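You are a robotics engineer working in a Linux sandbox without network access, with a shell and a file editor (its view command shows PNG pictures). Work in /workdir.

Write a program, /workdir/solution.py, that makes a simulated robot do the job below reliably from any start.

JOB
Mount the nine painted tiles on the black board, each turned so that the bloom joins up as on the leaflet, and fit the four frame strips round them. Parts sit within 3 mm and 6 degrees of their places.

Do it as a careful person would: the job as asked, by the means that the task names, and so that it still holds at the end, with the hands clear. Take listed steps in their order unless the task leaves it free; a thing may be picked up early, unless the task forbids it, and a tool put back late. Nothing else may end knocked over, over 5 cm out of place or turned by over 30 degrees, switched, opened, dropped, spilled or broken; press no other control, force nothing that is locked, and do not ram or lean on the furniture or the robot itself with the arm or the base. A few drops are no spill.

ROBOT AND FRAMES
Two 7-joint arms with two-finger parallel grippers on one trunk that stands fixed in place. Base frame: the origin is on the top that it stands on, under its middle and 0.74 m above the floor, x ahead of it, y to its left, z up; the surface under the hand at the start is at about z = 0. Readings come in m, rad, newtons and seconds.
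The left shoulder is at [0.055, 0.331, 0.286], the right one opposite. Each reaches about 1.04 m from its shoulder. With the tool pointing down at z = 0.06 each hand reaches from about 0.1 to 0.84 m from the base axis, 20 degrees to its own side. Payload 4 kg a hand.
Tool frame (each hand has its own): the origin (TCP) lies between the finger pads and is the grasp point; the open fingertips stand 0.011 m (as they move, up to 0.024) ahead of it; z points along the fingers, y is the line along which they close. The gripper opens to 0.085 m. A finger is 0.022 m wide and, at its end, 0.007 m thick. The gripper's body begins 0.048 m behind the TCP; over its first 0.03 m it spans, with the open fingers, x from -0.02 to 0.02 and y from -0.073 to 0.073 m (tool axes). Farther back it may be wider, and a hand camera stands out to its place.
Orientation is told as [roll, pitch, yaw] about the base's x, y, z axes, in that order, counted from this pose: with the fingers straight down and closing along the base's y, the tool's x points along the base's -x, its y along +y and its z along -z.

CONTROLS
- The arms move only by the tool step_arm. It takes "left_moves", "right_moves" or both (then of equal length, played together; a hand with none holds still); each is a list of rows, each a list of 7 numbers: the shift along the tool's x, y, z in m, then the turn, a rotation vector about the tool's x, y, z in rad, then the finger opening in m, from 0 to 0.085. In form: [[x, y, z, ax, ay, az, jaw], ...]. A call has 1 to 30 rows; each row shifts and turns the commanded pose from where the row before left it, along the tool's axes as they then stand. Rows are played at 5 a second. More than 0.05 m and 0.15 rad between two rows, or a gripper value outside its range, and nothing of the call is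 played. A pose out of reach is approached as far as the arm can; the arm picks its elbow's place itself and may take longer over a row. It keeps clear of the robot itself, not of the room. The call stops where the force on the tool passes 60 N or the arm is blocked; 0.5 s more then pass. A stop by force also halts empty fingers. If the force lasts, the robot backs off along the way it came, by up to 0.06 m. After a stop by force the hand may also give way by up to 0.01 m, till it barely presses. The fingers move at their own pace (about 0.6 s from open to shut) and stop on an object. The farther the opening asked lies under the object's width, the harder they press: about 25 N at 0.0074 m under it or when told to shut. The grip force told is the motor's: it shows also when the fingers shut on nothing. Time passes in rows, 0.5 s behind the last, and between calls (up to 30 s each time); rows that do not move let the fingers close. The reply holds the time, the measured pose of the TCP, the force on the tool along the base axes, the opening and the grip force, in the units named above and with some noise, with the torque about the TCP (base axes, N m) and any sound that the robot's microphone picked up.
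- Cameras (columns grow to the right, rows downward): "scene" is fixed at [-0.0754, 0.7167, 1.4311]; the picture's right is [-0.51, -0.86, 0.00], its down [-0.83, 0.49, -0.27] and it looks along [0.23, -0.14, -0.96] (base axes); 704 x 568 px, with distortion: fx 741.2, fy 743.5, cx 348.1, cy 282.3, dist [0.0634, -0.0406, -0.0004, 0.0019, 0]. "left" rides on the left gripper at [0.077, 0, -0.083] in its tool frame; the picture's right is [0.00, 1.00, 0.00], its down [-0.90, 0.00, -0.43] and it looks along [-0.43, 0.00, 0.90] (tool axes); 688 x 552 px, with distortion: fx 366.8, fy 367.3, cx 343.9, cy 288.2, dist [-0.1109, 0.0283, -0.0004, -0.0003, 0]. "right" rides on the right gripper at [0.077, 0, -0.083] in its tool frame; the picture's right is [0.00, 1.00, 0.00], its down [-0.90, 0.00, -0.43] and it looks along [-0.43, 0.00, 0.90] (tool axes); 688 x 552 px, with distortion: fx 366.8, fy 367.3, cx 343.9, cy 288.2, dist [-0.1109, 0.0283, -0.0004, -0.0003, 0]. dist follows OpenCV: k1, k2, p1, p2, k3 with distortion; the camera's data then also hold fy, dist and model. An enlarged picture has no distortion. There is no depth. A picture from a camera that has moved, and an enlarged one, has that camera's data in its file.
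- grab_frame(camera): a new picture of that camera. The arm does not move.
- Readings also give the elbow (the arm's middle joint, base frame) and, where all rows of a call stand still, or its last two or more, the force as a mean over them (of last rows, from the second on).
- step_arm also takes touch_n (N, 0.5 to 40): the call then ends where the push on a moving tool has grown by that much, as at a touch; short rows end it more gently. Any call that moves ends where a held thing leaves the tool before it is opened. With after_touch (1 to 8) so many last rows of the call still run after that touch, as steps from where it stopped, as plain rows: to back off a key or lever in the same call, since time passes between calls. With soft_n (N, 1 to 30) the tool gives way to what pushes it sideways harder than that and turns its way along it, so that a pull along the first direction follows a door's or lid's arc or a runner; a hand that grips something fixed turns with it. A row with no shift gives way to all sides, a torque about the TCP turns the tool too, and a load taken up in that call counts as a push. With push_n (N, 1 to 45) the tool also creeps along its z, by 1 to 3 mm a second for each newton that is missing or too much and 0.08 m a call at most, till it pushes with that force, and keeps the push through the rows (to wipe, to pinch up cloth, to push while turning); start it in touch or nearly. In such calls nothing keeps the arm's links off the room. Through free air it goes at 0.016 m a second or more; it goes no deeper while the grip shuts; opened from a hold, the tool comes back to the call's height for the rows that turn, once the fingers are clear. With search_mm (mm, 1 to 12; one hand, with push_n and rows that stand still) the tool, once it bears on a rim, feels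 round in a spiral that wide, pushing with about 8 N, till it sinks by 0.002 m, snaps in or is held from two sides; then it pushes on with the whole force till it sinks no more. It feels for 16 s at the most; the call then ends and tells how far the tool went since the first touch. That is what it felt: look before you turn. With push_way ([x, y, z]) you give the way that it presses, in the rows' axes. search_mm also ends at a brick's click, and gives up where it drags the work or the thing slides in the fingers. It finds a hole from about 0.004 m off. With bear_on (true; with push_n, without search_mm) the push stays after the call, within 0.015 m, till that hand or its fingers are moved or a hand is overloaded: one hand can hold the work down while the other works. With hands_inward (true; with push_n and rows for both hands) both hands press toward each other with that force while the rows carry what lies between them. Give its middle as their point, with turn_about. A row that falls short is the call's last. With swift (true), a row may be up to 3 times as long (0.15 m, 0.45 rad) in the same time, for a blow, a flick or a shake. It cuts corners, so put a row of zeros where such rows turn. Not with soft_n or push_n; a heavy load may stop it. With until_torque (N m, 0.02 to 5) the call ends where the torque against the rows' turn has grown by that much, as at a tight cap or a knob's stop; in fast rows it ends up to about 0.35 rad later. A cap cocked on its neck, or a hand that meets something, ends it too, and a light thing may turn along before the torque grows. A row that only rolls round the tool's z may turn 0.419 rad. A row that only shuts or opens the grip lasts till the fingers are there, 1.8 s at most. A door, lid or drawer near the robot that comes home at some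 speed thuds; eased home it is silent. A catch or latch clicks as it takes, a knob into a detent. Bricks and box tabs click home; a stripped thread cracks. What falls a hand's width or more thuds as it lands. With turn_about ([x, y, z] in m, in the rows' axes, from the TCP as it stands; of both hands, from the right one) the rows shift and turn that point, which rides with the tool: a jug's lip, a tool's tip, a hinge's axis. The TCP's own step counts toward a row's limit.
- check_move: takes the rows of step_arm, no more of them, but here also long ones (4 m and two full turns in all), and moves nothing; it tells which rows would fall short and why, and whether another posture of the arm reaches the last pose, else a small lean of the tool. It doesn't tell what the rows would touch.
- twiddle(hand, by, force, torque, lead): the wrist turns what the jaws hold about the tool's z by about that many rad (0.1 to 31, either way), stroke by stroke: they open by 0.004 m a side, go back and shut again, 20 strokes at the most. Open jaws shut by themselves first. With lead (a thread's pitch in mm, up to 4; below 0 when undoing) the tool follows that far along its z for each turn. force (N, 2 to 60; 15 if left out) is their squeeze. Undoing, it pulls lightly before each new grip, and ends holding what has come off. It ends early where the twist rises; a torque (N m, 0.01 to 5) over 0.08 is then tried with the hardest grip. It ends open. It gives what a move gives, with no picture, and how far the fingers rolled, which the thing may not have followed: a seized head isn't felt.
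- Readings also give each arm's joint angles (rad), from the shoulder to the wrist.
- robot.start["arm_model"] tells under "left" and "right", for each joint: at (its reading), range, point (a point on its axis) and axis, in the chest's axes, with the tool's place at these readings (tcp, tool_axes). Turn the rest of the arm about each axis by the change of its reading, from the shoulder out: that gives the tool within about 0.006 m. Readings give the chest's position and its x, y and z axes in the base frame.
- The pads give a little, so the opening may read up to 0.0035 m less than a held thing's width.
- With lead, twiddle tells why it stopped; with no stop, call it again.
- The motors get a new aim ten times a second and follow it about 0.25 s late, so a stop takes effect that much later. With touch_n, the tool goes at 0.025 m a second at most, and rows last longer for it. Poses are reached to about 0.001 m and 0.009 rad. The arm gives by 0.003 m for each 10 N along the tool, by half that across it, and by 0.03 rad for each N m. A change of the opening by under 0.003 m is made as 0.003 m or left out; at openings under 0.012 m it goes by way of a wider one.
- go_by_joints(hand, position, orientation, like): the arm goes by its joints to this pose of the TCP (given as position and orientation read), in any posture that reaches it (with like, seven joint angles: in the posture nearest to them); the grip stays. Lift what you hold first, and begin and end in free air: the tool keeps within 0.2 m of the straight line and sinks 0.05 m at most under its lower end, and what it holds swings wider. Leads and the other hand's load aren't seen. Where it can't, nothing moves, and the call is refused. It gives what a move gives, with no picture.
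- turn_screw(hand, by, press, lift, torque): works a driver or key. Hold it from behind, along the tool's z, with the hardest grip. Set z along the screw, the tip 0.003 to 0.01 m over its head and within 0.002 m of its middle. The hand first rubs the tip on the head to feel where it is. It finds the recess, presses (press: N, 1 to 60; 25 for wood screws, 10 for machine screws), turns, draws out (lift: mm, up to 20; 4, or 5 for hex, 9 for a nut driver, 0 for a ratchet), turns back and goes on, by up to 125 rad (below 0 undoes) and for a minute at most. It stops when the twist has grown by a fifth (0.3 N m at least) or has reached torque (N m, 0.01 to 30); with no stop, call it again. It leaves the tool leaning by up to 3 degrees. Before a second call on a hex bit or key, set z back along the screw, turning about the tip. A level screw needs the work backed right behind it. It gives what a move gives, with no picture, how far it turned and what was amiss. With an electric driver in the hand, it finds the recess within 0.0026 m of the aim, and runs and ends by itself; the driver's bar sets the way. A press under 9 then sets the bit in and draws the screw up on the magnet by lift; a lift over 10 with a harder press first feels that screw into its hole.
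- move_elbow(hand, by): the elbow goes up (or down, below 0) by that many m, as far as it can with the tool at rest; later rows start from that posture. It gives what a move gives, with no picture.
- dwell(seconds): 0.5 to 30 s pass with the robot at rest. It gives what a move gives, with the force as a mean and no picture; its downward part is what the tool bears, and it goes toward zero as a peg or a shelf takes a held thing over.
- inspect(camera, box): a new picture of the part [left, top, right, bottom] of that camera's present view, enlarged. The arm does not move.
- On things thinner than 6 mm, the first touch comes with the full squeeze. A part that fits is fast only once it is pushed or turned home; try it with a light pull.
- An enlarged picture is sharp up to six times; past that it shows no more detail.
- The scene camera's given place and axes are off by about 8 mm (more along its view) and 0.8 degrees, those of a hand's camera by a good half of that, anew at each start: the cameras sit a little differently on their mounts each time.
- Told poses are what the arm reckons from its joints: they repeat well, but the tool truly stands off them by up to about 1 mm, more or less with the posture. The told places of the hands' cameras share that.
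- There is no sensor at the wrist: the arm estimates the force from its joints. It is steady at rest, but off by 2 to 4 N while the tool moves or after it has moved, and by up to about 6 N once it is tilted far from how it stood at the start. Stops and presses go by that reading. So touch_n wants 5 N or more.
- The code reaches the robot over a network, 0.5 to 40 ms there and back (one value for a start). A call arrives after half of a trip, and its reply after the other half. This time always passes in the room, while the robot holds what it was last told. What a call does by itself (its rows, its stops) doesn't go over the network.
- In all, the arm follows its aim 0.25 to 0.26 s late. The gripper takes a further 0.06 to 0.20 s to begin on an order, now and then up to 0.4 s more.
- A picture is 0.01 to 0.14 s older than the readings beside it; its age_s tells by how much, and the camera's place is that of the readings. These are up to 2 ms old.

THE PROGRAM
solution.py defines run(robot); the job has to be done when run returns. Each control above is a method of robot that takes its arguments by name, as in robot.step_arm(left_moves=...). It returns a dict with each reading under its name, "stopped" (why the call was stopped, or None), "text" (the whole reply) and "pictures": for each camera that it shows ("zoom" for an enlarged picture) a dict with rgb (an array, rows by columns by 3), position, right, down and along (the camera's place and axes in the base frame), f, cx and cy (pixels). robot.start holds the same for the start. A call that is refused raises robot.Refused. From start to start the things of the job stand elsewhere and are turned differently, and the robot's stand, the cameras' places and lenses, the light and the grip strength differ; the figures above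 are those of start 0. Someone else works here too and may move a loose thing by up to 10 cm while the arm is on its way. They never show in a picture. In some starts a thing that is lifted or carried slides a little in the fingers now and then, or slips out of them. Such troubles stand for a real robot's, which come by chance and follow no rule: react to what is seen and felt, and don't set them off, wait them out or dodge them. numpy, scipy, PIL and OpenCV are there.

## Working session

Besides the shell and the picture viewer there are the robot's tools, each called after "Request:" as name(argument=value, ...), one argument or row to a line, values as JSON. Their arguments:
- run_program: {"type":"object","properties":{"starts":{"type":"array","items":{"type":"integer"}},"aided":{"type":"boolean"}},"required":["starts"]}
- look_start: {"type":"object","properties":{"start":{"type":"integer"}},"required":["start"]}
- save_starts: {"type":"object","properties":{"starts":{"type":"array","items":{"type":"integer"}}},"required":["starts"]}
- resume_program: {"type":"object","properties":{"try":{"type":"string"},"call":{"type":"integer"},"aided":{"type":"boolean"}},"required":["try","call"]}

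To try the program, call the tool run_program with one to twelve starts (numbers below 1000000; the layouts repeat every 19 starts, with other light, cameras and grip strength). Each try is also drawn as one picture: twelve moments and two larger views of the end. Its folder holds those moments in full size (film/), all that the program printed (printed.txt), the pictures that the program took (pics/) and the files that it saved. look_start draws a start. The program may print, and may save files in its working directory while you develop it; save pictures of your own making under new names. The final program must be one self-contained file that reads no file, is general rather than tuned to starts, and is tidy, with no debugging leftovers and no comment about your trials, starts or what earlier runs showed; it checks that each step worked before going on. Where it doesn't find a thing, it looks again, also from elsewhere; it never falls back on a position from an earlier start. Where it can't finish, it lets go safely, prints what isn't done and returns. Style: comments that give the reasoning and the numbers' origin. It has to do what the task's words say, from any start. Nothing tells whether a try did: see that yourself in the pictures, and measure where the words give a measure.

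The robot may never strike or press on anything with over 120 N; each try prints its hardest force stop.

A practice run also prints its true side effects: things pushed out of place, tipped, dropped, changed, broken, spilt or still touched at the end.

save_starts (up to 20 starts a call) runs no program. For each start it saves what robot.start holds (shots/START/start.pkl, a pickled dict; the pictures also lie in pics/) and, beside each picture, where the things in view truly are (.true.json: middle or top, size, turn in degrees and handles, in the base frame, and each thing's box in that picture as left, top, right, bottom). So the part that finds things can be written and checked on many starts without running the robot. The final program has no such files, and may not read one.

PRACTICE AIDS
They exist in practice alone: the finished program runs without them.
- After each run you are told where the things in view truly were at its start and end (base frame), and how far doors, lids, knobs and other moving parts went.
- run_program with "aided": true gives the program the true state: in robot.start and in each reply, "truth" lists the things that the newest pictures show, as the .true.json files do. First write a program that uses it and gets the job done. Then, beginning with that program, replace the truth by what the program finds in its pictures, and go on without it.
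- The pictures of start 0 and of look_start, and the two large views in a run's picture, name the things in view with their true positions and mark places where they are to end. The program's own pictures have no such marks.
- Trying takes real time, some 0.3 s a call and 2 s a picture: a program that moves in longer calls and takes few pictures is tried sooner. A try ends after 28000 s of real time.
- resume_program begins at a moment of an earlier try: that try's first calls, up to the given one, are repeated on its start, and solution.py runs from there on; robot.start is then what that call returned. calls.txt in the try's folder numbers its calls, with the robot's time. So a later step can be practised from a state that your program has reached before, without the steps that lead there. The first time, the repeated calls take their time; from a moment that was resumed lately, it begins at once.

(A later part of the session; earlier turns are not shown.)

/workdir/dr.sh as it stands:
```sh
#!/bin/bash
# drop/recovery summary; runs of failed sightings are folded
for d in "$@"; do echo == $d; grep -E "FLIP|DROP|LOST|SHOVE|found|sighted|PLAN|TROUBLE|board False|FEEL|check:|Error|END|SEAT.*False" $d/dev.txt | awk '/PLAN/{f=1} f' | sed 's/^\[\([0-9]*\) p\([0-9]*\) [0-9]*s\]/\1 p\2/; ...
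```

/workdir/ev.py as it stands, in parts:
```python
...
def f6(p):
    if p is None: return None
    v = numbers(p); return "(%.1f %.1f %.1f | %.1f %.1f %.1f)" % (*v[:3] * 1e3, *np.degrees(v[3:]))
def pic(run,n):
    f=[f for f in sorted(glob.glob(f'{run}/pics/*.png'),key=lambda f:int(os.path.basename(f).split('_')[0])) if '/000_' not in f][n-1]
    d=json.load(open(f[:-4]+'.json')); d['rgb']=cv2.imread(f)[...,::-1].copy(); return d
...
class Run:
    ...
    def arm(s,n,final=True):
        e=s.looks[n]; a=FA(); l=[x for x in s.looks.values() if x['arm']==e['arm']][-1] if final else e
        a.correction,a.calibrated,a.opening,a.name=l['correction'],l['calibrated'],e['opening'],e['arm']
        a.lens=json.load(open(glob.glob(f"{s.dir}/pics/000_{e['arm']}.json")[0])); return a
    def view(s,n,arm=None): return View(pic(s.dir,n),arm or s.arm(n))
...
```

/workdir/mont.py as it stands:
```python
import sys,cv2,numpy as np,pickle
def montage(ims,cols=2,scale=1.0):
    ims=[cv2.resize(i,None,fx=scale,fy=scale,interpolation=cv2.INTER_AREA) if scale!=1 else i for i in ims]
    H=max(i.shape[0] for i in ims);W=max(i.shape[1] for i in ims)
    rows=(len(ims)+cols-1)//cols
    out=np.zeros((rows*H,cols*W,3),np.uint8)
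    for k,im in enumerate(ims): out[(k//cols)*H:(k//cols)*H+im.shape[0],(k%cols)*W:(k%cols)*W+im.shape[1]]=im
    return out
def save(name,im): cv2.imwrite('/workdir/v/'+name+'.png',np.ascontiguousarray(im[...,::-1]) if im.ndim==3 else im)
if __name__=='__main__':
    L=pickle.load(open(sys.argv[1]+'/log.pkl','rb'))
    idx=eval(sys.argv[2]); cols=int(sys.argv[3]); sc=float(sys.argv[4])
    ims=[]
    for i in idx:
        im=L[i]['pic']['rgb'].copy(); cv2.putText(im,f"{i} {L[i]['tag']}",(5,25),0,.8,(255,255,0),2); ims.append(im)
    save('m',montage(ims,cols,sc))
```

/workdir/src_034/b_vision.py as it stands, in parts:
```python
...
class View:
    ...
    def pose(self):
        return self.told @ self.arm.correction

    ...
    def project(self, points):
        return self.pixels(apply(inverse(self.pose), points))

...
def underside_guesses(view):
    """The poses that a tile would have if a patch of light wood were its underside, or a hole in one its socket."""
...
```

Request:
run_program(
  starts=[323,327,331,337],
  aided=true,
)

```text
start 323: the program ran to its end; ended at 1050 s after 715 calls; force stops 0; side effects: none; picture: runs/037_start323/film.png
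truly, at the start (base frame, m): black mounting board middle [0.39, 0.431, 0.018], turned -91.0 degrees; blue bloom tile middle [0.26, 0.903, 0.01], turned 149.0 degrees; purple bloom tile middle [0.292, 0.802, 0.01], turned -45.0 degrees; pink bloom tile middle [0.104, 0.656, 0.01], turned 49.0 degrees; teal bloom tile middle [0.381, 0.615, 0.01], turned 56.0 degrees; white bloom tile middle [0.095, 0.77, 0.01], turned 28.0 degrees; red bloom tile middle [0.19, 0.411, 0.01], turned 38.0 degrees; green bloom tile middle [0.107, 0.52, 0.01], turned 130.0 degrees; yellow bloom tile middle [0.552, 0.828, 0.01], turned -95.0 degrees; orange bloom tile middle [0.384, 0.718, 0.01], turned 35.0 degrees; oak frame strip middle [0.392, 0.265, 0.011], turned 3.0 degrees; oak frame strip middle [0.368, 0.214, 0.011], turned -175.0 degrees; oak frame strip middle [0.38, 0.154, 0.011], turned -4.0 degrees; oak frame strip middle [0.289, 0.072, 0.011], turned -6.0 degrees; painted clock face middle [0.358, -0.085, 0.048], turned -90.0 degrees; face rest middle [0.358, -0.085, 0.023], turned -90.0 degrees
truly, at the end (base frame, m): black mounting board middle [0.39, 0.431, 0.018], turned -91.0 degrees; blue bloom tile middle [0.325, 0.499, 0.023], turned -91.0 degrees; purple bloom tile middle [0.324, 0.433, 0.023], turned -91.0 degrees; pink bloom tile middle [0.322, 0.367, 0.023], turned -91.0 degrees; teal bloom tile middle [0.391, 0.497, 0.023], turned -91.0 degrees; white bloom tile middle [0.39, 0.432, 0.023], turned -91.0 degrees; red bloom tile middle [0.389, 0.365, 0.023], turned -91.0 degrees; green bloom tile middle [0.457, 0.496, 0.023], turned -92.0 degrees; yellow bloom tile middle [0.456, 0.431, 0.023], turned -91.0 degrees; orange bloom tile middle [0.454, 0.364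, 0.023], turned -91.0 degrees; oak frame strip middle [0.388, 0.319, 0.024], turned 179.0 degrees; oak frame strip middle [0.277, 0.434, 0.024], turned 89.0 degrees; oak frame strip middle [0.393, 0.544, 0.024], turned -1.0 degrees; oak frame strip middle [0.503, 0.429, 0.024], turned -91.0 degrees; pin holder middle [0.403, -0.533, 0.013], turned -90.0 degrees; clock movement middle [0.268, -0.475, 0.025], turned -84.0 degrees
Trouble: induced drop
Trouble: induced drop
Trouble: induced drop
Trouble: induced drop
Trouble: induced drop
Trouble: induced drop
Trouble: induced drop
Trouble: a finger touched something beside frame strip 3

start 327: the program ran to its end; ended at 1333 s after 891 calls; force stops 0; side effects: none; picture: runs/037_start327/film.png
truly, at the start (base frame, m): black mounting board middle [0.35, -0.06, 0.018], turned -93.0 degrees; blue bloom tile middle [0.296, 0.399, 0.01], turned 153.0 degrees; purple bloom tile middle [0.388, 0.37, 0.01], turned -29.0 degrees; pink bloom tile middle [0.288, 0.309, 0.01], turned -40.0 degrees; teal bloom tile middle [0.127, -0.087, 0.01], turned 175.0 degrees; white bloom tile middle [0.403, 0.268, 0.01], turned 49.0 degrees; red bloom tile middle [0.443, 0.14, 0.01], turned -104.0 degrees; green bloom tile middle [0.356, 0.15, 0.01], turned -92.0 degrees; yellow bloom tile middle [0.619, 0.24, 0.01], turned -83.0 degrees; orange bloom tile middle [0.172, 0.148, 0.01], turned -41.0 degrees; oak frame strip middle [0.312, -0.246, 0.011], turned -1.0 degrees; oak frame strip middle [0.308, -0.289, 0.011], turned -177.0 degrees; oak frame strip middle [0.238, -0.368, 0.011], turned 11.0 degrees; oak frame strip middle [0.279, -0.459, 0.011], turned 172.0 degrees; leaflet middle [0.613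, -0.11, 0.133], turned -94.0 degrees
truly, at the end (base frame, m): black mounting board middle [0.35, -0.06, 0.018], turned -93.0 degrees; blue bloom tile middle [0.288, 0.01, 0.023], turned -93.0 degrees; purple bloom tile middle [0.284, -0.057, 0.023], turned -94.0 degrees; pink bloom tile middle [0.281, -0.122, 0.023], turned -93.0 degrees; teal bloom tile middle [0.353, 0.006, 0.023], turned -93.0 degrees; white bloom tile middle [0.35, -0.06, 0.023], turned -93.0 degrees; red bloom tile middle [0.347, -0.126, 0.023], turned -93.0 degrees; green bloom tile middle [0.419, 0.003, 0.023], turned -92.0 degrees; yellow bloom tile middle [0.417, -0.063, 0.023], turned -93.0 degrees; orange bloom tile middle [0.413, -0.129, 0.023], turned -93.0 degrees; oak frame strip middle [0.345, -0.172, 0.024], turned 177.0 degrees; oak frame strip middle [0.356, 0.053, 0.024], turned -3.0 degrees; oak frame strip middle [0.463, -0.066, 0.024], turned -93.0 degrees; oak frame strip middle [0.238, -0.054, 0.024], turned 87.0 degrees; painted clock face middle [0.308, -0.585, 0.048], turned -90.0 degrees; face rest middle [0.308, -0.585, 0.023], turned -90.0 degrees
Trouble: induced drop
Trouble: induced drop
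Trouble: induced drop
Trouble: induced drop
Trouble: the jaws did not close on the tile for row 1, column 3
Trouble: induced drop
Trouble: induced drop
Trouble: induced drop

start 331: the program ran to its end; ended at 1223 s after 800 calls; force stops 0; side effects: none; picture: runs/037_start331/film.png
truly, at the start (base frame, m): black mounting board middle [0.389, -0.001, 0.018], turned -89.0 degrees; blue bloom tile middle [0.136, 0.129, 0.01], turned 11.0 degrees; purple bloom tile middle [0.464, 0.42, 0.01], turned 11.0 degrees; pink bloom tile middle [0.251, 0.185, 0.01], turned -91.0 degrees; teal bloom tile middle [0.526, 0.322, 0.01], turned -116.0 degrees; white bloom tile middle [0.5, 0.19, 0.01], turned 80.0 degrees; red bloom tile middle [0.268, 0.363, 0.01], turned 31.0 degrees; green bloom tile middle [0.189, -0.021, 0.01], turned 174.0 degrees; yellow bloom tile middle [0.416, 0.315, 0.01], turned 2.0 degrees; orange bloom tile middle [0.142, 0.259, 0.01], turned -173.0 degrees; oak frame strip middle [0.427, -0.175, 0.011], turned -4.0 degrees; oak frame strip middle [0.375, -0.228, 0.011], turned -179.0 degrees; oak frame strip middle [0.418, -0.28, 0.011], turned -4.0 degrees; oak frame strip middle [0.315, -0.406, 0.011], turned -167.0 degrees; leaflet middle [0.679, -0.115, 0.133], turned -88.0 degrees
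truly, at the end (base frame, m): black mounting board middle [0.389, -0.001, 0.018], turned -89.0 degrees; blue bloom tile middle [0.322, 0.064, 0.023], turned -90.0 degrees; purple bloom tile middle [0.323, -0.002, 0.023], turned -89.0 degrees; pink bloom tile middle [0.324, -0.067, 0.023], turned -89.0 degrees; teal bloom tile middle [0.388, 0.065, 0.023], turned -89.0 degrees; white bloom tile middle [0.389, -0.001, 0.023], turned -89.0 degrees; red bloom tile middle [0.39, -0.067, 0.023], turned -89.0 degrees; green bloom tile middle [0.455, 0.066, 0.023], turned -89.0 degrees; yellow bloom tile middle [0.456, 0.0, 0.023], turned -89.0 degrees; orange bloom tile middle [0.456, -0.066, 0.023], turned -89.0 degrees; oak frame strip middle [0.388, 0.112, 0.024], turned 1.0 degrees; oak frame strip middle [0.503, 0.0, 0.024], turned -89.0 degrees; oak frame strip middle [0.277, -0.002, 0.024], turned 91.0 degrees; oak frame strip middle [0.39, -0.114, 0.024], turned -179.0 degrees; painted clock face middle [0.358, -0.535, 0.048], turned -90.0 degrees; face rest middle [0.358, -0.535, 0.023], turned -90.0 degrees
Trouble: induced drop
Trouble: induced drop
Trouble: induced drop
Trouble: induced drop
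Trouble: induced drop
Trouble: induced drop
Trouble: induced drop

start 337: the program ran to its end; ended at 1839 s after 1141 calls; force stops 0; side effects: none; picture: runs/037_start337/film.png
truly, at the start (base frame, m): black mounting board middle [0.326, -0.095, 0.018], turned -79.0 degrees; blue bloom tile middle [0.293, 0.325, 0.01], turned -69.0 degrees; purple bloom tile middle [0.574, 0.247, 0.01], turned -166.0 degrees; pink bloom tile middle [0.277, 0.213, 0.01], turned -171.0 degrees; teal bloom tile middle [0.446, 0.366, 0.01], turned -162.0 degrees; white bloom tile middle [0.241, 0.097, 0.01], turned -19.0 degrees; red bloom tile middle [0.088, 0.195, 0.01], turned 79.0 degrees; green bloom tile middle [0.171, 0.195, 0.01], turned -16.0 degrees; yellow bloom tile middle [0.435, 0.104, 0.01], turned 136.0 degrees; orange bloom tile middle [0.405, 0.281, 0.01], turned 15.0 degrees; oak frame strip middle [0.328, -0.277, 0.011], turned 6.0 degrees; oak frame strip middle [0.257, -0.345, 0.011], turned 178.0 degrees; oak frame strip middle [0.395, -0.396, 0.011], turned -1.0 degrees; oak frame strip middle [0.29, -0.468, 0.011], turned 12.0 degrees; leaflet middle [0.628, -0.032, 0.133], turned -90.0 degrees
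truly, at the end (base frame, m): black mounting board middle [0.326, -0.095, 0.018], turned -79.0 degrees; blue bloom tile middle [0.248, -0.043, 0.023], turned -79.0 degrees; purple bloom tile middle [0.261, -0.107, 0.023], turned -79.0 degrees; pink bloom tile middle [0.275, -0.172, 0.023], turned -79.0 degrees; teal bloom tile middle [0.313, -0.031, 0.023], turned -79.0 degrees; white bloom tile middle [0.326, -0.094, 0.023], turned -78.0 degrees; red bloom tile middle [0.339, -0.159, 0.023], turned -78.0 degrees; green bloom tile middle [0.378, -0.017, 0.023], turned -79.0 degrees; yellow bloom tile middle [0.391, -0.081, 0.023], turned -78.0 degrees; orange bloom tile middle [0.404, -0.147, 0.023], turned -78.0 degrees; oak frame strip middle [0.437, -0.072, 0.024], turned -78.0 degrees; oak frame strip middle [0.348, -0.206, 0.024], turned -168.0 degrees; oak frame strip middle [0.216, -0.118, 0.024], turned 101.0 degrees; oak frame strip middle [0.304, 0.016, 0.024], turned 12.0 degrees; painted clock face middle [0.358, -0.635, 0.048], turned -90.0 degrees; face rest middle [0.358, -0.635, 0.023], turned -90.0 degrees
Trouble: induced drop
Trouble: induced drop
Trouble: induced drop
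Trouble: induced drop
Trouble: a finger touched something beside the tile for row 3, column 3
Trouble: induced drop
Trouble: induced drop
Trouble: induced drop
```

```bash
cd /workdir; for s in 323 337; do echo == $s; grep -n -B8 -A6 -E "finger touched" runs/037_start$s/dev.txt | cut -c1-190; done; W=120 ./dr.sh runs/037_start337 | head -90
```

```text
== 323
211-[605 p133 507s]   lower -0.1 0.1 0.2|-2 -1 -5 > 0.2 0.0 -0.7|-1 -3 -5 
212-[606 p134 508s]   inhand (388.2 318.7 28.5 | 178.8 0.1 -0.3) true(388 319 29 | 179 t0) g (0.1 0.5 23.9 | 0.1 -0.0 -0.2) [71, 31]/[81, 32]
213-[610 p135 510s]   board True (390.6 431.4 -0.2 | -91.1 -0.0 0.0) true(390 431 18 | -91 t0) [60, 33]/[63, 39]
214-[610 p135 510s]   track strip2 True 0 (388.3 318.8 23.8 | 178.8 -0.0 0.0) true(388 319 24 | 179 t0) [140, 32]/[140, 32]
215-[610 p135 510s]   SEAT strip2 True ['(0.1 -0.3 0.0 | -0.1 -0.0 0.0)']
216-[611 p135 511s] PLAN strip3 True left (0.0 0.0 24.5 | 0.0 -0.0 0.0) 0.036 0 (503.6 429.3 23.8 | -91.1 -0.0 0.0) lift [0. 0.]
217-[613 p136 512s]   track strip3 True 0 (369.0 211.5 11.0 | -173.6 -0.0 0.0) true(369 212 11 | -174 t0) [112, 32]/[140, 32]
218-[618 p136 514s]   lower -0.4 -0.1 -0.0|0 -2 -4 > 0.2 -0.5 9.5|0 -2 -4 touch
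219:[618 p136 514s] TROUBLE in carry_out a finger touched something beside frame strip 3
220-[622 p137 517s] sighted strip3 0 (303.7 228.9 8.5 | -174.0 -0.6 -1.3) true(305 229 11 | -174 t0)
221-[644 p141 541s] found3d strip3 True 0 (305.3 228.0 10.7 | -174.0 0.3 0.5) true(305 229 11 | -174 t0) [450, 151]/[620, 160]
222-[644 p141 541s]   SEAT strip3 False []
223-[647 p142 544s]   board True (389.8 432.1 -0.2 | -91.0 -0.0 0.0) true(390 431 18 | -91 t0) [103, 62]/[106, 80]
224-[654 p142 549s] PLAN strip4 True left (0.0 0.0 24.5 | 0.0 -0.0 0.0) 0.036 0 (502.8 430.0 23.8 | -91.0 -0.0 0.0) lift [0. 0.]
225-[659 p143 552s]   track strip4 True 0 (289.2 70.9 11.0 | -6.3 -0.0 0.0) true(289 72 11 | -6 t0) [113, 32]/[140, 32]
== 337
139-[494 p112 470s]   lower 0.3 0.2 0.1|3 -1 0 > -0.6 0.2 -0.5|3 -1 0 
140-[495 p113 471s]   inhand (260.6 -107.6 27.8 | -78.3 0.0 0.0) true(261 -107 28 | -79 t0) g (-0.3 -12.0 19.3 | 89.8 0.1 -0.0) m0.98
141-[499 p114 473s]   board True (325.7 -94.8 -0.4 | -78.5 -0.0 0.0) true(326 -95 18 | -79 t0) [105, 75, 138]/[110, 78, 148]
142-[499 p114 473s]   track purple True 0 (260.8 -107.7 22.6 | -78.4 -0.0 0.0) true(261 -107 23 | -79 t0) m0.98
143-[499 p114 473s]   SEAT purple True ['(-0.2 -0.2 0.0 | 0.1 -0.0 0.0)']
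144-[506 p114 478s] PLAN pink True right (0.0 0.0 19.8 | 0.0 -0.0 0.0) 0.070 0 (274.2 -172.6 22.6 | -78.5 -0.0 0.0) lift [0. 0.]
145-[512 p115 481s]   track pink True 0 (277.5 210.9 10.0 | -173.8 -0.0 0.0) true(277 211 10 | -174 t0) m0.85
146-[517 p115 483s]   lower 0.1 0.4 1.1|-1 4 1 > -0.3 3.4 20.3|1 9 -19 touch
147:[517 p115 483s] TROUBLE in carry_out a finger touched something beside the tile for row 3, column 3
148-[521 p116 486s] sighted pink 0 (277.3 208.4 12.9 | -173.8 -1.7 -4.0) true(277 208 10 | -174 t0)
149-[534 p120 496s] found3d pink True 0 (277.5 207.7 10.5 | -173.6 -0.3 -0.0) true(277 208 10 | -174 t0) m0.95
150-[534 p120 496s]   SEAT pink False []
151-[537 p121 498s]   board True (327.0 -95.1 -0.4 | -78.5 -0.0 0.0) true(326 -95 18 | -79 t0) [216, 61, 151]/[224, 67, 160]
152-[538 p121 508s] PLAN green True right (-0.0 -16.0 20.2 | 90.0 -38.4 0.0) 0.070 None (180.9 99.7 26.0 | 72.3 -0.0 -90.0) lift [0. 0.]
153-[546 p122 512s]   lower -0.2 0.5 -0.3|-1 1 -2 > -0.4 0.6 -0.0|-1 -1 -2 
== runs/037_start337
99 p28 PLAN green True right (0.0 0 19.8 | 0 0 0) 070 0 (378.6 -17.1 22.6 | -78.5 0 0)
114 p30 INDUCED DROP green board (223.4 7.0 61.0 | -27.0 0 0)
118 p31 sighted green 2 (180.9 62.5 9.6 | 93.8 0.9 -0.8) true(180 63 10 | 94 t180)
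130 p35 found3d green True 2 (180.8 62.5 10.3 | 93.8 0.1 -0.3) true(180 63 10 | 94 t180) [253, 124]/[253, 124]
130 p35   SEAT green False []
135 p36 PLAN yellow True right (0.0 0 19.8 | 0 0 0) 070 0 (391.6 -81.7 22.6 | -78.5 0 0)
175 p43 INDUCED DROP orange part (315.9 303.9 61.0 | 11.4 0 -0.0)
   (14 views without a sighting)
283 p71 PLAN teal True left (0.0 0 19.8 | 0 0 0) 070 0 (312.5 -30.1 22.6 | -78.5 0 0)
298 p73 INDUCED DROP teal part (308.6 314.7 61.0 | 143.3 0 0)
302 p74 sighted teal 0 (301.7 319.6 31.8 | 143.3 0 -0.2) true(302 320 30 | 143 t0)
321 p78 found3d teal True 0 (301.5 319.9 31.2 | 143.4 0.1 -0.2) true(302 320 30 | 143 t0) m0.90
321 p78   SEAT teal False []
325 p79 PLAN teal True right (0.0 0 19.8 | 0 0 0) 070 0 (313.9 -30.3 22.6 | -78.5 0 0)
363 p86 INDUCED DROP white board (328.6 -5.9 61.0 | -41.4 0 0)
   (2 views without a sighting)
373 p89 sighted white 0 (335.6 -0.6 36.0 | -36.6 0.5 -34.3) true(335 0 36 | -36 t35)
386 p93 found3d white True 0 (335.6 -0.7 36.6 | -36.4 0.1 -35.0) true(335 0 36 | -36 t35) m0.90
386 p93   SEAT white False []
391 p94 PLAN white True right (0.0 0 19.8 | -90.0 0 0) 070 0 (327.1 -95.0 22.6 | -78.5 0 0)
517 p115 TROUBLE in carry_out a finger touched something beside the tile for row 3, column 3
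521 p116 sighted pink 0 (277.3 208.4 12.9 | -173.8 -1.7 -4.0) true(277 208 10 | -174 t0)
534 p120 found3d pink True 0 (277.5 207.7 10.5 | -173.6 -0.3 -0.0) true(277 208 10 | -174 t0) m0.95
534 p120   SEAT pink False []
538 p121 PLAN green True right (0 -16.0 20.2 | 90.0 -38.4 0) 070 None (180.9 99.7 26.0 | 72.3 0 -90.0)
561 p125 PLAN green True right (16.0 0 20.2 | 180.0 -38.4 0) 070 None (180.9 99.7 10.0 | -17.7 -90.0 0)
585 p130 sighted green 0 (181.4 99.4 14.2 | 72.6 4.8 -1.8) true(180 101 10 | 72 t0)
598 p134 found3d green True 0 (181.0 100.4 10.5 | 72.5 -0.1 0.1) true(180 101 10 | 72 t0) m0.95
598 p134   SEAT green False []
599 p134 PLAN green True right (0.0 0 19.8 | 90.0 0 0) 070 0 (378.5 -17.3 22.6 | -78.5 0 0)
695 p158 sighted orange 2 (299.0 263.6 11.7 | -175.3 -0.2 0.8) true(299 265 10 | 4 t180)
695 p158 sighted strip1 0 (257.7 -346.8 9.4 | 177.8 0.4 0.8) true(257 -345 11 | 178 t0)
695 p158 sighted strip2 0 (290.4 -468.2 10.9 | 12.1 -0.6 -1.7) true(290 -468 11 | 12 t0)
695 p158 sighted strip3 0 (329.1 -276.6 9.9 | 5.7 0 0.5) true(328 -277 11 | 6 t0)
695 p158 sighted strip4 0 (396.3 -395.4 10.8 | -1.6 -1.1 4.4) true(395 -396 11 | -1 t0)
699 p159 sighted orange 2 (298.0 264.9 10.2 | 94.5 0.1 -1.0) true(299 265 10 | 4 t180)
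720 p163 found3d orange True 2 (298.0 265.0 11.0 | 94.4 -0.2 -0.7) true(299 265 10 | 4 t180) [255, 118]/[272, 125]
720 p163   SEAT orange False []
726 p164 sighted strip1 0 (258.3 -344.1 11.0 | 177.7 -0.5 -5.6) true(257 -345 11 | 178 t0)
746 p168 found3d strip1 True 0 (258.1 -345.6 10.5 | 177.5 0 -0.7) true(257 -345 11 | 178 t0) [359, 48]/[657, 160]
746 p168   SEAT strip1 False []
749 p169 sighted strip2 0 (288.6 -467.8 10.7 | 11.8 0 0.1) true(290 -468 11 | 12 t0)
769 p173 found3d strip2 True 0 (290.7 -468.4 8.7 | 11.7 0.2 0.8) true(290 -468 11 | 12 t0) [394, 27]/[659, 160]
769 p173   SEAT strip2 False []
772 p174 sighted strip3 0 (328.8 -277.7 10.0 | 5.6 0.2 -2.1) true(328 -277 11 | 6 t0)
792 p178 found3d strip3 True 0 (329.1 -277.3 11.4 | 5.7 -0.1 -0.1) true(328 -277 11 | 6 t0) [246, 46]/[649, 160]
792 p178   SEAT strip3 False []
795 p179 sighted strip4 0 (394.0 -396.5 10.7 | -1.4 -0.1 -0.1) true(395 -396 11 | -1 t0)
814 p183 found3d strip4 True 0 (394.6 -396.4 12.2 | -1.4 -0.3 -0.1) true(395 -396 11 | -1 t0) [395, 15]/[666, 160]
814 p183   SEAT strip4 False []
818 p183 PLAN orange True left (20.2 0 16.0 | 0 51.6 0) 070 None (355.1 274.1 26.0 | 94.4 -90.0 0)
840 p187 PLAN orange True left (20.2 0 16.0 | 0 51.6 0) 070 None (355.1 274.1 10.0 | 94.4 -90.0 0)
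864 p192 sighted orange 0 (354.4 273.7 13.7 | 4.3 1.9 1.0) true(355 274 10 | 5 t0)
877 p196 found3d orange True 0 (354.4 273.1 10.3 | 4.4 0.1 -0.3) true(355 274 10 | 5 t0) m0.32
877 p196   SEAT orange False []
878 p196 PLAN orange True left (0.0 0 19.8 | 90.0 0 0) 070 0 (405.0 -146.8 22.6 | -78.5 0 0)
952 p208 INDUCED DROP strip2 part (286.1 -128.8 62.0 | -22.2 0 0)
956 p209 sighted strip2 0 (288.8 -129.1 43.3 | -22.6 -1.2 0) true(288 -129 44 | -23 t0)
979 p213 found3d strip2 True 0 (288.7 -128.9 43.4 | -22.7 -0.3 0.5) true(288 -129 44 | -23 t0) [383, 148]/[634, 160]
979 p213   SEAT strip2 False []
983 p214 PLAN strip2 True left (0.0 0 24.5 | 0 0 0) 036 2 (214.6 -117.3 23.6 | 101.5 0 0)
997 p216 INDUCED DROP strip2 board (250.6 -100.6 62.0 | 14.1 0 0)
1001 p217 sighted strip2 0 (250.6 -100.4 43.5 | 14.6 -0.3 0) true(252 -100 44 | 15 t0)
1013 p221 found3d strip2 True 0 (250.8 -100.1 44.4 | 14.6 -0.1 0.4) true(252 -100 44 | 15 t0) [491, 160]/[667, 160]
1013 p221   SEAT strip2 False []
1017 p222 PLAN strip2 True left (0.0 0 24.5 | 180.0 0 0) 036 1 (302.7 16.0 23.6 | 11.5 0 0)
1055 p229 INDUCED DROP strip3 part (300.1 -77.7 62.0 | 34.3 0 0)
1059 p230 sighted strip3 0 (300.0 -76.7 43.3 | 34.3 -0.7 0) true(301 -77 44 | 34 t0)
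1072 p234 found3d strip3 True 0 (299.9 -76.7 44.4 | 34.3 0 0.2) true(301 -77 44 | 34 t0) [501, 160]/[669, 160]
1072 p234   SEAT strip3 False []
1076 p235 PLAN strip3 True left (0.0 0 24.5 | 180.0 0 0) 036 0 (436.4 -72.1 23.6 | -78.5 0 0)
1099 p240   board False (325.4 -95.3 -0.4 | -78.5 0 0) true(326 -95 18 | -79 t0) [12, 3]/[14, 14]
1105 p240 PLAN strip4 True right (0.0 0 24.5 | 180.0 0 0) 036 2 (214.7 -117.8 23.6 | 101.5 0 0)
1141 p246 END {'t_check_move': 69, 't_step_arm': 420, 't_grab_frame': 165, 't_inspect': 0}
```

```bash
cd /workdir && python3 - <<'E'
from ev import *
r=Run('037_start337')
for n in (44,45,50,60,66,70,74,100,115,116,121):
    e=r.looks.get(n)
    if e: print(n,[(t['centre'],t['yaw'],t['tilt']) for t in e['truth'] if 'orange' in t['name']])
ims=[]
for n in (44,45,46,47,48,49):
    v=r.view(n); px=v.project(np.array([[0.3,0.275,0.02]]))[0].astype(int)
    im=pic(r.dir,n)['rgb']; im=np.pad(im,((110,110),(110,110),(0,0)))[px[1]:px[1]+220,px[0]:px[0]+220]
    ims.append(cv2.resize(im,None,fx=1.6,fy=1.6))
save('m',np.vstack([np.hstack(ims[:3]),np.hstack(ims[3:])]))
E
```

```text
44 [([0.296, 0.258, 0.026], 9.0, 90)]
45 [([0.296, 0.258, 0.026], 9.0, 90)]
50 [([0.296, 0.258, 0.026], 9.0, 90)]
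60 [([0.296, 0.258, 0.026], 9.0, 90)]
66 [([0.296, 0.258, 0.026], 9.0, 90)]
70 [([0.296, 0.258, 0.026], 9.0, 90)]
74 [([0.296, 0.258, 0.026], 9.0, 90)]
100 [([0.3, 0.253, 0.023], -10.0, 145)]
115 [([0.3, 0.253, 0.023], -11.0, 146)]
116 [([0.299, 0.263, 0.019], 5.0, 157)]
121 [([0.299, 0.263, 0.019], 5.0, 157)]
```

View /workdir/v/m.png

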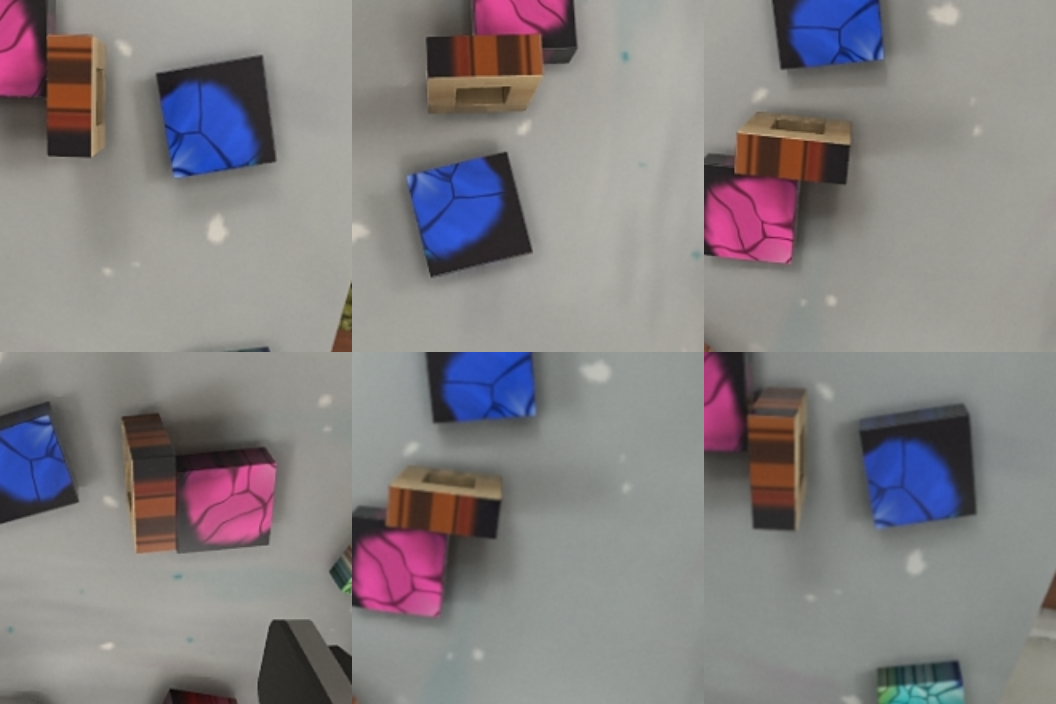

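```bash
cd /workdir && grep -n -A32 "def underside_guesses" src/b_vision.py; python3 - <<'E'
from ev import *
r=Run('037_start337')
ims=[]
for n in range(50,58):
    v=r.view(n); px=v.project(np.array([[0.3,0.265,0.02]]))[0].astype(int)
    print(n,v.arm.name,np.round(v.pose[:3,3],2),[f6(p) for p in underside_guesses(v)])
    im=pic(r.dir,n)['rgb']; im=np.pad(im,((100,100),(100,100),(0,0)))[px[1]:px[1]+200,px[0]:px[0]+200]
    ims.append(cv2.resize(im,None,fx=1.4,fy=1.4))
save('m',np.vstack([np.hstack(ims[:4]),np.hstack(ims[4:])]))
E
```

```text
289:def underside_guesses(view):
290-    """The poses that a tile would have if a patch of light wood were its underside, or a hole in one its socket."""
291-    wood = view.channel("light wood")
292-    for level, side in itertools.product((0.5, 0.7, 0.9, 1.1), (TILE[0], SOCKET)):
293-        for quad in quads(wood > level, 200):
294-            model, rays = square(side, 0)[[0, 1, 3, 2]], (quad - view.centre) / view.f
295-            _, turns, shifts, _ = cv2.solvePnPGeneric(model, rays, np.eye(3), None, flags=cv2.SOLVEPNP_IPPE)
296-            for turn, shift in zip(turns, shifts):  # a small square looks much alike under two tilts
297-                face = np.r_[np.c_[cv2.Rodrigues(turn)[0], shift], [(0, 0, 0, 1)]]
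298-                pose = view.pose @ face @ rigid(roll=np.pi * (face[:3, 2] @ face[:3, 3] < 0)) @ rigid(z=TILE[2] / 2)
299-                if -0.015 < pose[2, 3] < 0.075:
300-                    yield pose
301-
302-
303-PANEL_CORNERS = np.array([(-1, -1, 0), (-1, 1, 0), (1, 1, 0), (1, -1, 0)]) * PANEL / 2
304-PANEL_ON_CARD = rigid(0, 0, PANEL_HEIGHT, roll=QUARTER - CARD_LEAN)
305-
306-
307-def find_panel(view):
308-    """The pose of the leaflet's view FROM ABOVE (x right, y up the card), or None.
309-
310-    Of all four-cornered patches of ink only this one is a square of the right size when its
311-    corners are set at the heights that they have on the leaning card.
312-    """
313-    model = apply(PANEL_ON_CARD, PANEL_CORNERS)
314-    flat, best = model[:, :2] @ (1, 1j), (0.004, None)
315-    for level in (60, 85, 110, 135):
316-        for quad, shift in itertools.product(quads(view.rgb[..., 2] < level, 900), range(4)):
317-            seen = view.at_height(np.roll(quad, shift, 0), model[:, 2])[:, :2] @ (1, 1j)
318-            yaw = np.angle(np.vdot(flat, seen - seen.mean()))
319-            miss = abs(seen - seen.mean() - flat * np.exp(1j * yaw)).max()
320-            pose = rigid(seen.mean().real, seen.mean().imag, 0, yaw) @ PANEL_ON_CARD
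321-            if miss < best[0] and is_framed(view, pose):
50 right [0.34 0.31 0.31] []
51 right [0.33 0.19 0.29] []
52 right [0.34 0.11 0.24] ['(428.0 1310.9 59.2 | -20.6 4.1 -154.9)', '(106.4 189.6 35.1 | 92.1 43.0 -110.4)', '(119.7 196.6 35.8 | 23.2 -9.2 -137.1)']
53 right [0.18 0.27 0.28] []
54 left [0.26 0.12 0.24] ['(305.2 287.1 2.9 | 4.9 -3.9 168.3)', '(305.2 298.3 11.8 | -4.2 -16.0 -95.3)', '(284.3 391.1 37.9 | 90.8 -33.3 -125.3)', '(300.6 387.0 46.0 | 104.1 -73.0 102.0)', '(258.4 202.9 8.7 | 109.9 4.7 -126.2)', '(272.8 210.0 17.9 | 119.0 -45.0 106.0)']
55 left [0.5  0.24 0.24] ['(165.0 54.0 1.9 | 93.4 0.9 -179.6)', '(161.1 52.0 17.5 | 130.4 22.8 -60.8)', '(163.9 52.6 0.6 | 93.9 1.2 179.3)', '(159.1 50.4 15.8 | 129.9 22.7 -60.0)', '(156.6 48.6 -4.1 | 93.5 4.2 179.9)', '(149.2 46.0 10.5 | 127.2 24.4 -61.6)', '(214.9 264.9 -14.7 | 84.1 -12.8 -81.4)', '(157.5 49.3 -3.9 | 93.8 0.8 -179.8)', '(153.2 47.2 11.6 | 130.3 22.5 -60.6)', '(162.1 52.4 18.9 | 128.8 25.5 -61.4)', '(170.1 55.6 4.9 | 91.9 3.5 -179.8)', '(152.7 46.6 -7.5 | 94.8 1.4 178.4)', '(148.0 44.6 8.1 | 129.1 21.9 -59.4)', '(28.2 242.0 69.2 | 113.6 10.3 -121.0)', '(26.9 250.6 73.2 | 63.3 -7.4 -95.3)', '(178.6 60.7 11.6 | 91.8 3.8 -178.4)', '(171.5 57.8 25.8 | 128.6 25.7 -62.7)']
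56 left [0.39 0.48 0.24] ['(165.9 31.7 -3.0 | 90.7 1.2 -179.2)', '(163.4 26.6 13.0 | -156.7 43.9 -30.3)', '(165.2 32.7 -3.3 | 90.5 -1.5 -178.4)', '(162.8 26.5 12.7 | -155.2 41.7 -30.0)', '(293.9 253.5 25.5 | -174.3 -4.1 -87.8)', '(288.6 265.5 17.5 | 156.6 -30.8 -178.1)', '(-240.8 58.2 -8.8 | 178.6 9.4 -88.0)', '(155.3 11.9 -13.6 | 91.1 0.5 -179.0)', '(153.2 7.2 2.8 | -157.1 43.0 -30.6)', '(141.7 -16.6 -9.5 | -156.8 42.6 -31.2)', '(182.1 63.3 13.8 | 96.5 6.1 -177.2)', '(178.9 57.8 29.3 | -167.3 45.0 -39.4)']
57 left [ 0.34 -0.07  0.34] ['(389.2 -82.4 14.9 | -168.5 -11.3 169.8)', '(395.1 -85.4 16.7 | -164.7 28.1 -158.7)', '(177.6 63.2 7.0 | -176.5 0.5 -179.0)', '(171.9 68.0 13.1 | -152.0 -42.9 121.6)', '(615.0 -174.8 2.5 | 163.7 55.6 146.1)', '(607.5 -184.9 1.3 | 161.4 26.6 -139.1)', '(660.5 -191.6 -0.9 | -33.7 77.1 -25.8)', '(646.2 -191.1 -10.1 | 160.9 -13.2 -166.4)', '(627.1 -147.1 37.6 | -44.3 79.7 -34.2)', '(613.9 -145.5 28.3 | 169.1 -11.1 -174.9)', '(390.3 -81.9 10.1 | -167.1 -9.5 167.2)', '(395.9 -85.6 11.7 | -163.6 26.1 -156.1)', '(176.3 64.8 3.3 | -177.3 1.7 179.5)', '(170.1 69.2 9.2 | -151.2 -44.1 122.5)', '(436.3 -282.8 -14.1 | 169.9 -18.8 170.5)', '(442.9 -289.5 0.5 | -146.5 37.1 -90.4)', '(614.7 -187.1 -6.4 | 163.2 28.9 -135.8)', '(621.1 -175.8 -5.2 | 165.7 53.0 144.9)', '(669.7 -194.9 -11.0 | -25.0 78.8 -19.0)', '(646.5 -152.6 15.9 | -64.5 82.2 -55.1)', '(633.6 -151.3 7.5 | 169.9 -7.2 -173.9)', '(390.2 -82.6 8.4 | -168.1 -14.5 170.0)', '(397.0 -85.2 10.2 | -163.6 31.4 -158.7)', '(173.9 66.5 -0.3 | -176.7 0.4 179.6)', '(168.3 70.7 6.1 | -152.2 -43.1 123.0)', '(173.0 67.5 -3.2 | -177.7 2.1 179.3)', '(166.7 71.9 2.7 | -151.2 -44.6 122.7)', '(183.4 58.9 17.6 | -178.2 2.9 179.8)', '(176.1 64.0 24.3 | -150.4 -45.5 121.5)']
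```

View /workdir/v/m.png

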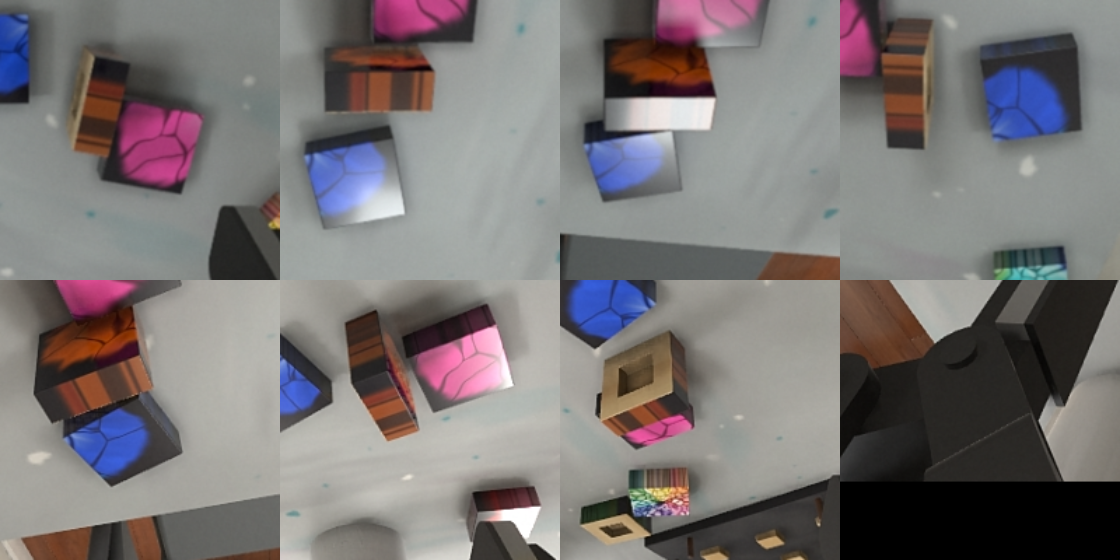

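```bash
cd /workdir && sed -n 1,200p src/b_vision.py
```

```text
# ---------------------------------------------------------------- pictures

def blur(image, sigma):
    return cv2.GaussianBlur(image, (0, 0), sigma)


def camera_pose(picture):
    pose = np.eye(4)
    pose[:3, :3] = Rotation.from_matrix(np.c_[picture["right"], picture["down"], picture["along"]]).as_matrix()
    pose[:3, 3] = picture["position"]
    return pose


class View:
    """A hand camera's picture, free of distortion, with the pose that it was taken from."""

    def __init__(self, picture, arm):
        self.arm, self.told, self.f = arm, camera_pose(picture), picture["f"]
        self.zoom = self.f / arm.lens["f"]
        self.centre = np.array([picture["cx"], picture["cy"]]) - 0.5  # told from a pixel's corner
        rgb = picture["rgb"]
        self.free = np.ones(rgb.shape[:2], np.uint8)
        if "dist" in picture:
            lens = np.array([[self.f, 0, self.centre[0]], [0, picture["fy"], self.centre[1]], [0, 0, 1]])
            border = 40  # straightening a barrel lens pushes the picture's rim outward
            self.centre = self.centre + border
            plain = np.array([[self.f, 0, self.centre[0]], [0, self.f, self.centre[1]], [0, 0, 1]])
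            size = (rgb.shape[1] + 2 * border, rgb.shape[0] + 2 * border)
            maps = cv2.initUndistortRectifyMap(lens, np.asarray(picture["dist"]), None, plain, size, cv2.CV_32FC1)
            rgb = cv2.remap(rgb, *maps, cv2.INTER_CUBIC, borderMode=cv2.BORDER_REPLICATE)
            self.free = cv2.remap(self.free, *maps, cv2.INTER_NEAREST)
        self.rgb = rgb
        margin = 0.001 if arm.calibrated else 0.005  # the told mount is some 5 mm off
        for low, high in finger_boxes(arm.opening):
            box = corners(np.subtract(low, margin), np.add(high, margin))
            self.free = self.without(apply(self.tool, box))

    @property
    def pose(self):
        return self.told @ self.arm.correction

    @property
    def tool(self):
        """The tool's pose at the moment of the picture, finer than the readings give it."""
        return self.told @ inverse(MOUNT)

    def pixels(self, in_camera):
        return in_camera[..., :2] / np.maximum(in_camera[..., 2:], 0.005) * self.f + self.centre

    def project(self, points):
        return self.pixels(apply(inverse(self.pose), points))

    def at_height(self, pixels, z):
        """Where the rays through some pixels come down to the height(s) z."""
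        pose = self.pose
        rays = np.c_[(np.asarray(pixels, float) - self.centre) / self.f, np.ones(len(pixels))] @ pose[:3, :3].T
        return pose[:3, 3] + rays * ((z - pose[2, 3]) / np.minimum(rays[:, 2], -0.01))[:, None]

    def without(self, *solids):
        """The mask of usable pixels, less those that some solids cover."""
        free = self.free.copy()
        for solid in solids:
            hull = cv2.convexHull(np.clip(self.project(solid), -2e4, 2e4).astype(np.int32))
            cv2.fillConvexPoly(free, hull, 0)
        return free

    def shows(self, points):
        """The share of some points that lie in the usable picture."""
        return sample(self.free, self.project(points)[None], nearest=True).mean()

    def channel(self, name):
        """A grey picture in which one kind of thing is high and its surroundings are low.

        "dark": the board and holes. "colour": paint. "warm", "tan" and "oak": wood, by ever stricter tests.
        "light wood" and "socket": a tile's underside and the hole in it. "no blue", "no green": ink and paint.
        """
        red, green, blue = cv2.split(blur(self.rgb.astype(np.float32), 0.7))
        most, least = np.maximum(np.maximum(red, green), blue), np.minimum(np.minimum(red, green), blue)
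        if name == "dark":
            return -most / max(np.median(most[self.free > 0]), 60.0)
        if name == "colour":
            return (most - least) / (most + 20)
        if name in ("no blue", "no green"):  # oak print and black lack blue, purple and black lack green
            return -(blue if name == "no blue" else green) / 150
        if name in ("light wood", "socket"):
            return self.channel("dark") * np.clip(self.channel("warm") / 0.35, 0, 1) * (1 if name == "socket" else -1)
        if name == "warm":  # oak has 0.4 of the light round it; a pixel's own light would shift dark edges
            light = blur(cv2.dilate(red + blue, np.ones((7, 7))), 2)
            return np.clip((red - blue) / (light + 20) / 0.4, -0.1, 1)
        # In oak, green lies 0.6 of the way from blue to red, unlike in red or yellow paint.
        hue = np.exp(-((green - blue) / np.maximum(red - blue, 5) - 0.6) ** 2 / 0.06)
        return np.clip((red - blue) / (red + blue + 20) / 0.4, -0.1, 1) * (hue if name == "oak" else 1)


def sample(image, pixels, nearest=False):
    pixels = np.clip(pixels, -1e4, 1e4).astype(np.float32)
    return cv2.remap(image, pixels[..., 0], pixels[..., 1], cv2.INTER_NEAREST if nearest else cv2.INTER_LINEAR)


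def plane_grid(half, spacing):
    """x and y of a square grid round the origin; x grows with the columns, y with the rows."""
    steps = np.arange(-round(half / spacing), round(half / spacing) + 1) * spacing
    return np.meshgrid(steps, steps)


def scan(view, image, z, shape, half, yaws, spacing, count):
    """The best few (score, pose) of a flat shape at height z anywhere in a picture.

    shape(x, y) gives two masks: where the image should be high and where it should be low.
    The score is the difference of the two means, taken in a map of the table from above.
    """
    middle = view.at_height([view.centre - (0, 0.2 * view.f)], z)[0]
    x, y = plane_grid(min(0.5, 1.3 * np.linalg.norm(middle - view.pose[:3, 3])), spacing)
    x, y = x + middle[0], y + middle[1]
    pixels = view.project(np.stack([x, y, np.full_like(x, z)], -1))
    seen = sample(view.free, pixels, nearest=True) > 0
    if not seen.any():
        return []
    top = sample(image, pixels)
    top = np.where(seen, top - np.median(top[seen]), 0).astype(np.float32)  # unseen counts as table
    u, v = plane_grid(half, spacing)
    best, best_yaw = np.full(top.shape, -np.inf), np.zeros(top.shape)
    for yaw in yaws:
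        high, low = shape(u * np.cos(yaw) + v * np.sin(yaw), v * np.cos(yaw) - u * np.sin(yaw))
        score = cv2.filter2D(top, -1, (high / high.sum() - low / low.sum()).astype(np.float32),
                             borderType=cv2.BORDER_CONSTANT)
        best_yaw[score > best] = yaw
        best = np.maximum(best, score)
    found = []
    for _ in range(count):
        at = np.unravel_index(best.argmax(), best.shape)
        found.append((best[at], rigid(x[at], y[at], 0, best_yaw[at])))
        high, _ = shape(*apply(inverse(found[-1][1]), np.stack([x, y, 0 * x], -1))[..., :2].transpose(2, 0, 1))
        hull = cv2.convexHull(cv2.findNonZero(high.astype(np.uint8)))
        best[cv2.dilate(cv2.fillConvexPoly(np.zeros(top.shape, np.uint8), hull, 1), np.ones((5, 5))) > 0] = -np.inf
    return found


# ---------------------------------------------------------------- fitting outlines

def gauss_newton(residual, x, spread, noise, steps, scale=np.inf):
    """Least squares with a prior x = 0 +- spread; a spread of 0 fixes that number.

    Residuals well beyond `scale` are outliers and lose their weight.
    """
    free = np.flatnonzero(spread)
    x, prior = x.copy(), 1 / np.asarray(spread, float)[free] ** 2
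    for _ in range(steps):
        r = residual(x)
        slopes = np.array([(residual(x + 1e-4 * np.eye(len(x))[i]) - r) / 1e-4 for i in free])
        weighted = slopes / (1 + (r / scale) ** 2) / noise ** 2
        x[free] -= np.linalg.solve(weighted @ slopes.T + np.diag(prior), weighted @ r + prior * x[free])
    return x


def outline_edges(view, image, free, solid, to_camera, reach, foot):
    """Looks across a convex solid's outline for the place where the image falls off.

    Returns points on the solid's edges, their outward normals in the picture, the pixels found
    and which of them are real edges. Stretches that are hidden, out of view or below `foot` are left out.
    """
    pixels = view.pixels(apply(to_camera, solid))
    hull = cv2.convexHull(np.clip(pixels, -1e4, 1e4).astype(np.float32), returnPoints=False)[:, 0]
    points, normals = [], []
    for i, j in zip(hull, np.roll(hull, -1)):
        along = pixels[j] - pixels[i]
        length = max(np.linalg.norm(along), 1e-6)
        count = int(np.clip(length / (5 * view.zoom), 1, 60))
        points.append(solid[i] + np.outer((np.arange(count) + 0.5) / count, solid[j] - solid[i]))
        normals.append(np.tile([along[1] / length, -along[0] / length], (count, 1)))
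    points, normals = np.concatenate(points), np.concatenate(normals)
    step = 0.5 * max(1.0, view.zoom / 2)
    offsets = np.arange(-round(reach / step) - 3, round(reach / step) + 4) * step
    lines = view.pixels(apply(to_camera, points))[:, None] + offsets[:, None] * normals[:, None]
    seen = sample(free, lines, nearest=True).all(1) & (points[:, 2] > foot)
    if not seen.any():
        return points[seen], normals[seen], normals[seen], seen[seen]
    points, normals, lines = points[seen], normals[seen], lines[seen]
    profile = sample(image, lines)
    fall, offsets = profile[:, :-4] - profile[:, 4:], offsets[3:-3]
    before, top, after = fall[:, :-2], fall[:, 1:-1], fall[:, 2:]
    peaks = (top > 0.06) & (top >= before) & (top >= after)  # grain stays under 0.06 in all channels
    best = np.arange(len(top)), (peaks * top * (1 - 0.4 * (offsets / reach) ** 2)).argmax(1)  # nearer ones count more
    bend = np.minimum((before - 2 * top + after)[best], -1e-6)
    offset = offsets[best[1]] + step * 0.5 * (before - after)[best] / bend  # the top of a parabola through the peak
    return points, normals, lines[:, lines.shape[1] // 2] + offset[:, None] * normals, peaks[best]


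def fit_outlines(views, groups, locate, spread, reaches, covers=()):
    """Moves a model till its outlines lie on the edges in some pictures.

    groups: (channel, solids). locate(view, x) is the model's pose in that camera for the unknowns
    x, whose prior is 0 +- spread. Each round looks for edges within the next of `reaches` (in m),
    but not where `covers` hide the model. Blur makes an outline seem a little wider or narrower,
    so each group's swelling is an unknown too.
    Returns x and, for each group, how many outline points are in view and how many of them fit.
    """
    size = len(spread)
    x, spread = np.zeros(size + len(groups)), np.r_[spread, [1.0] * len(groups)]
```

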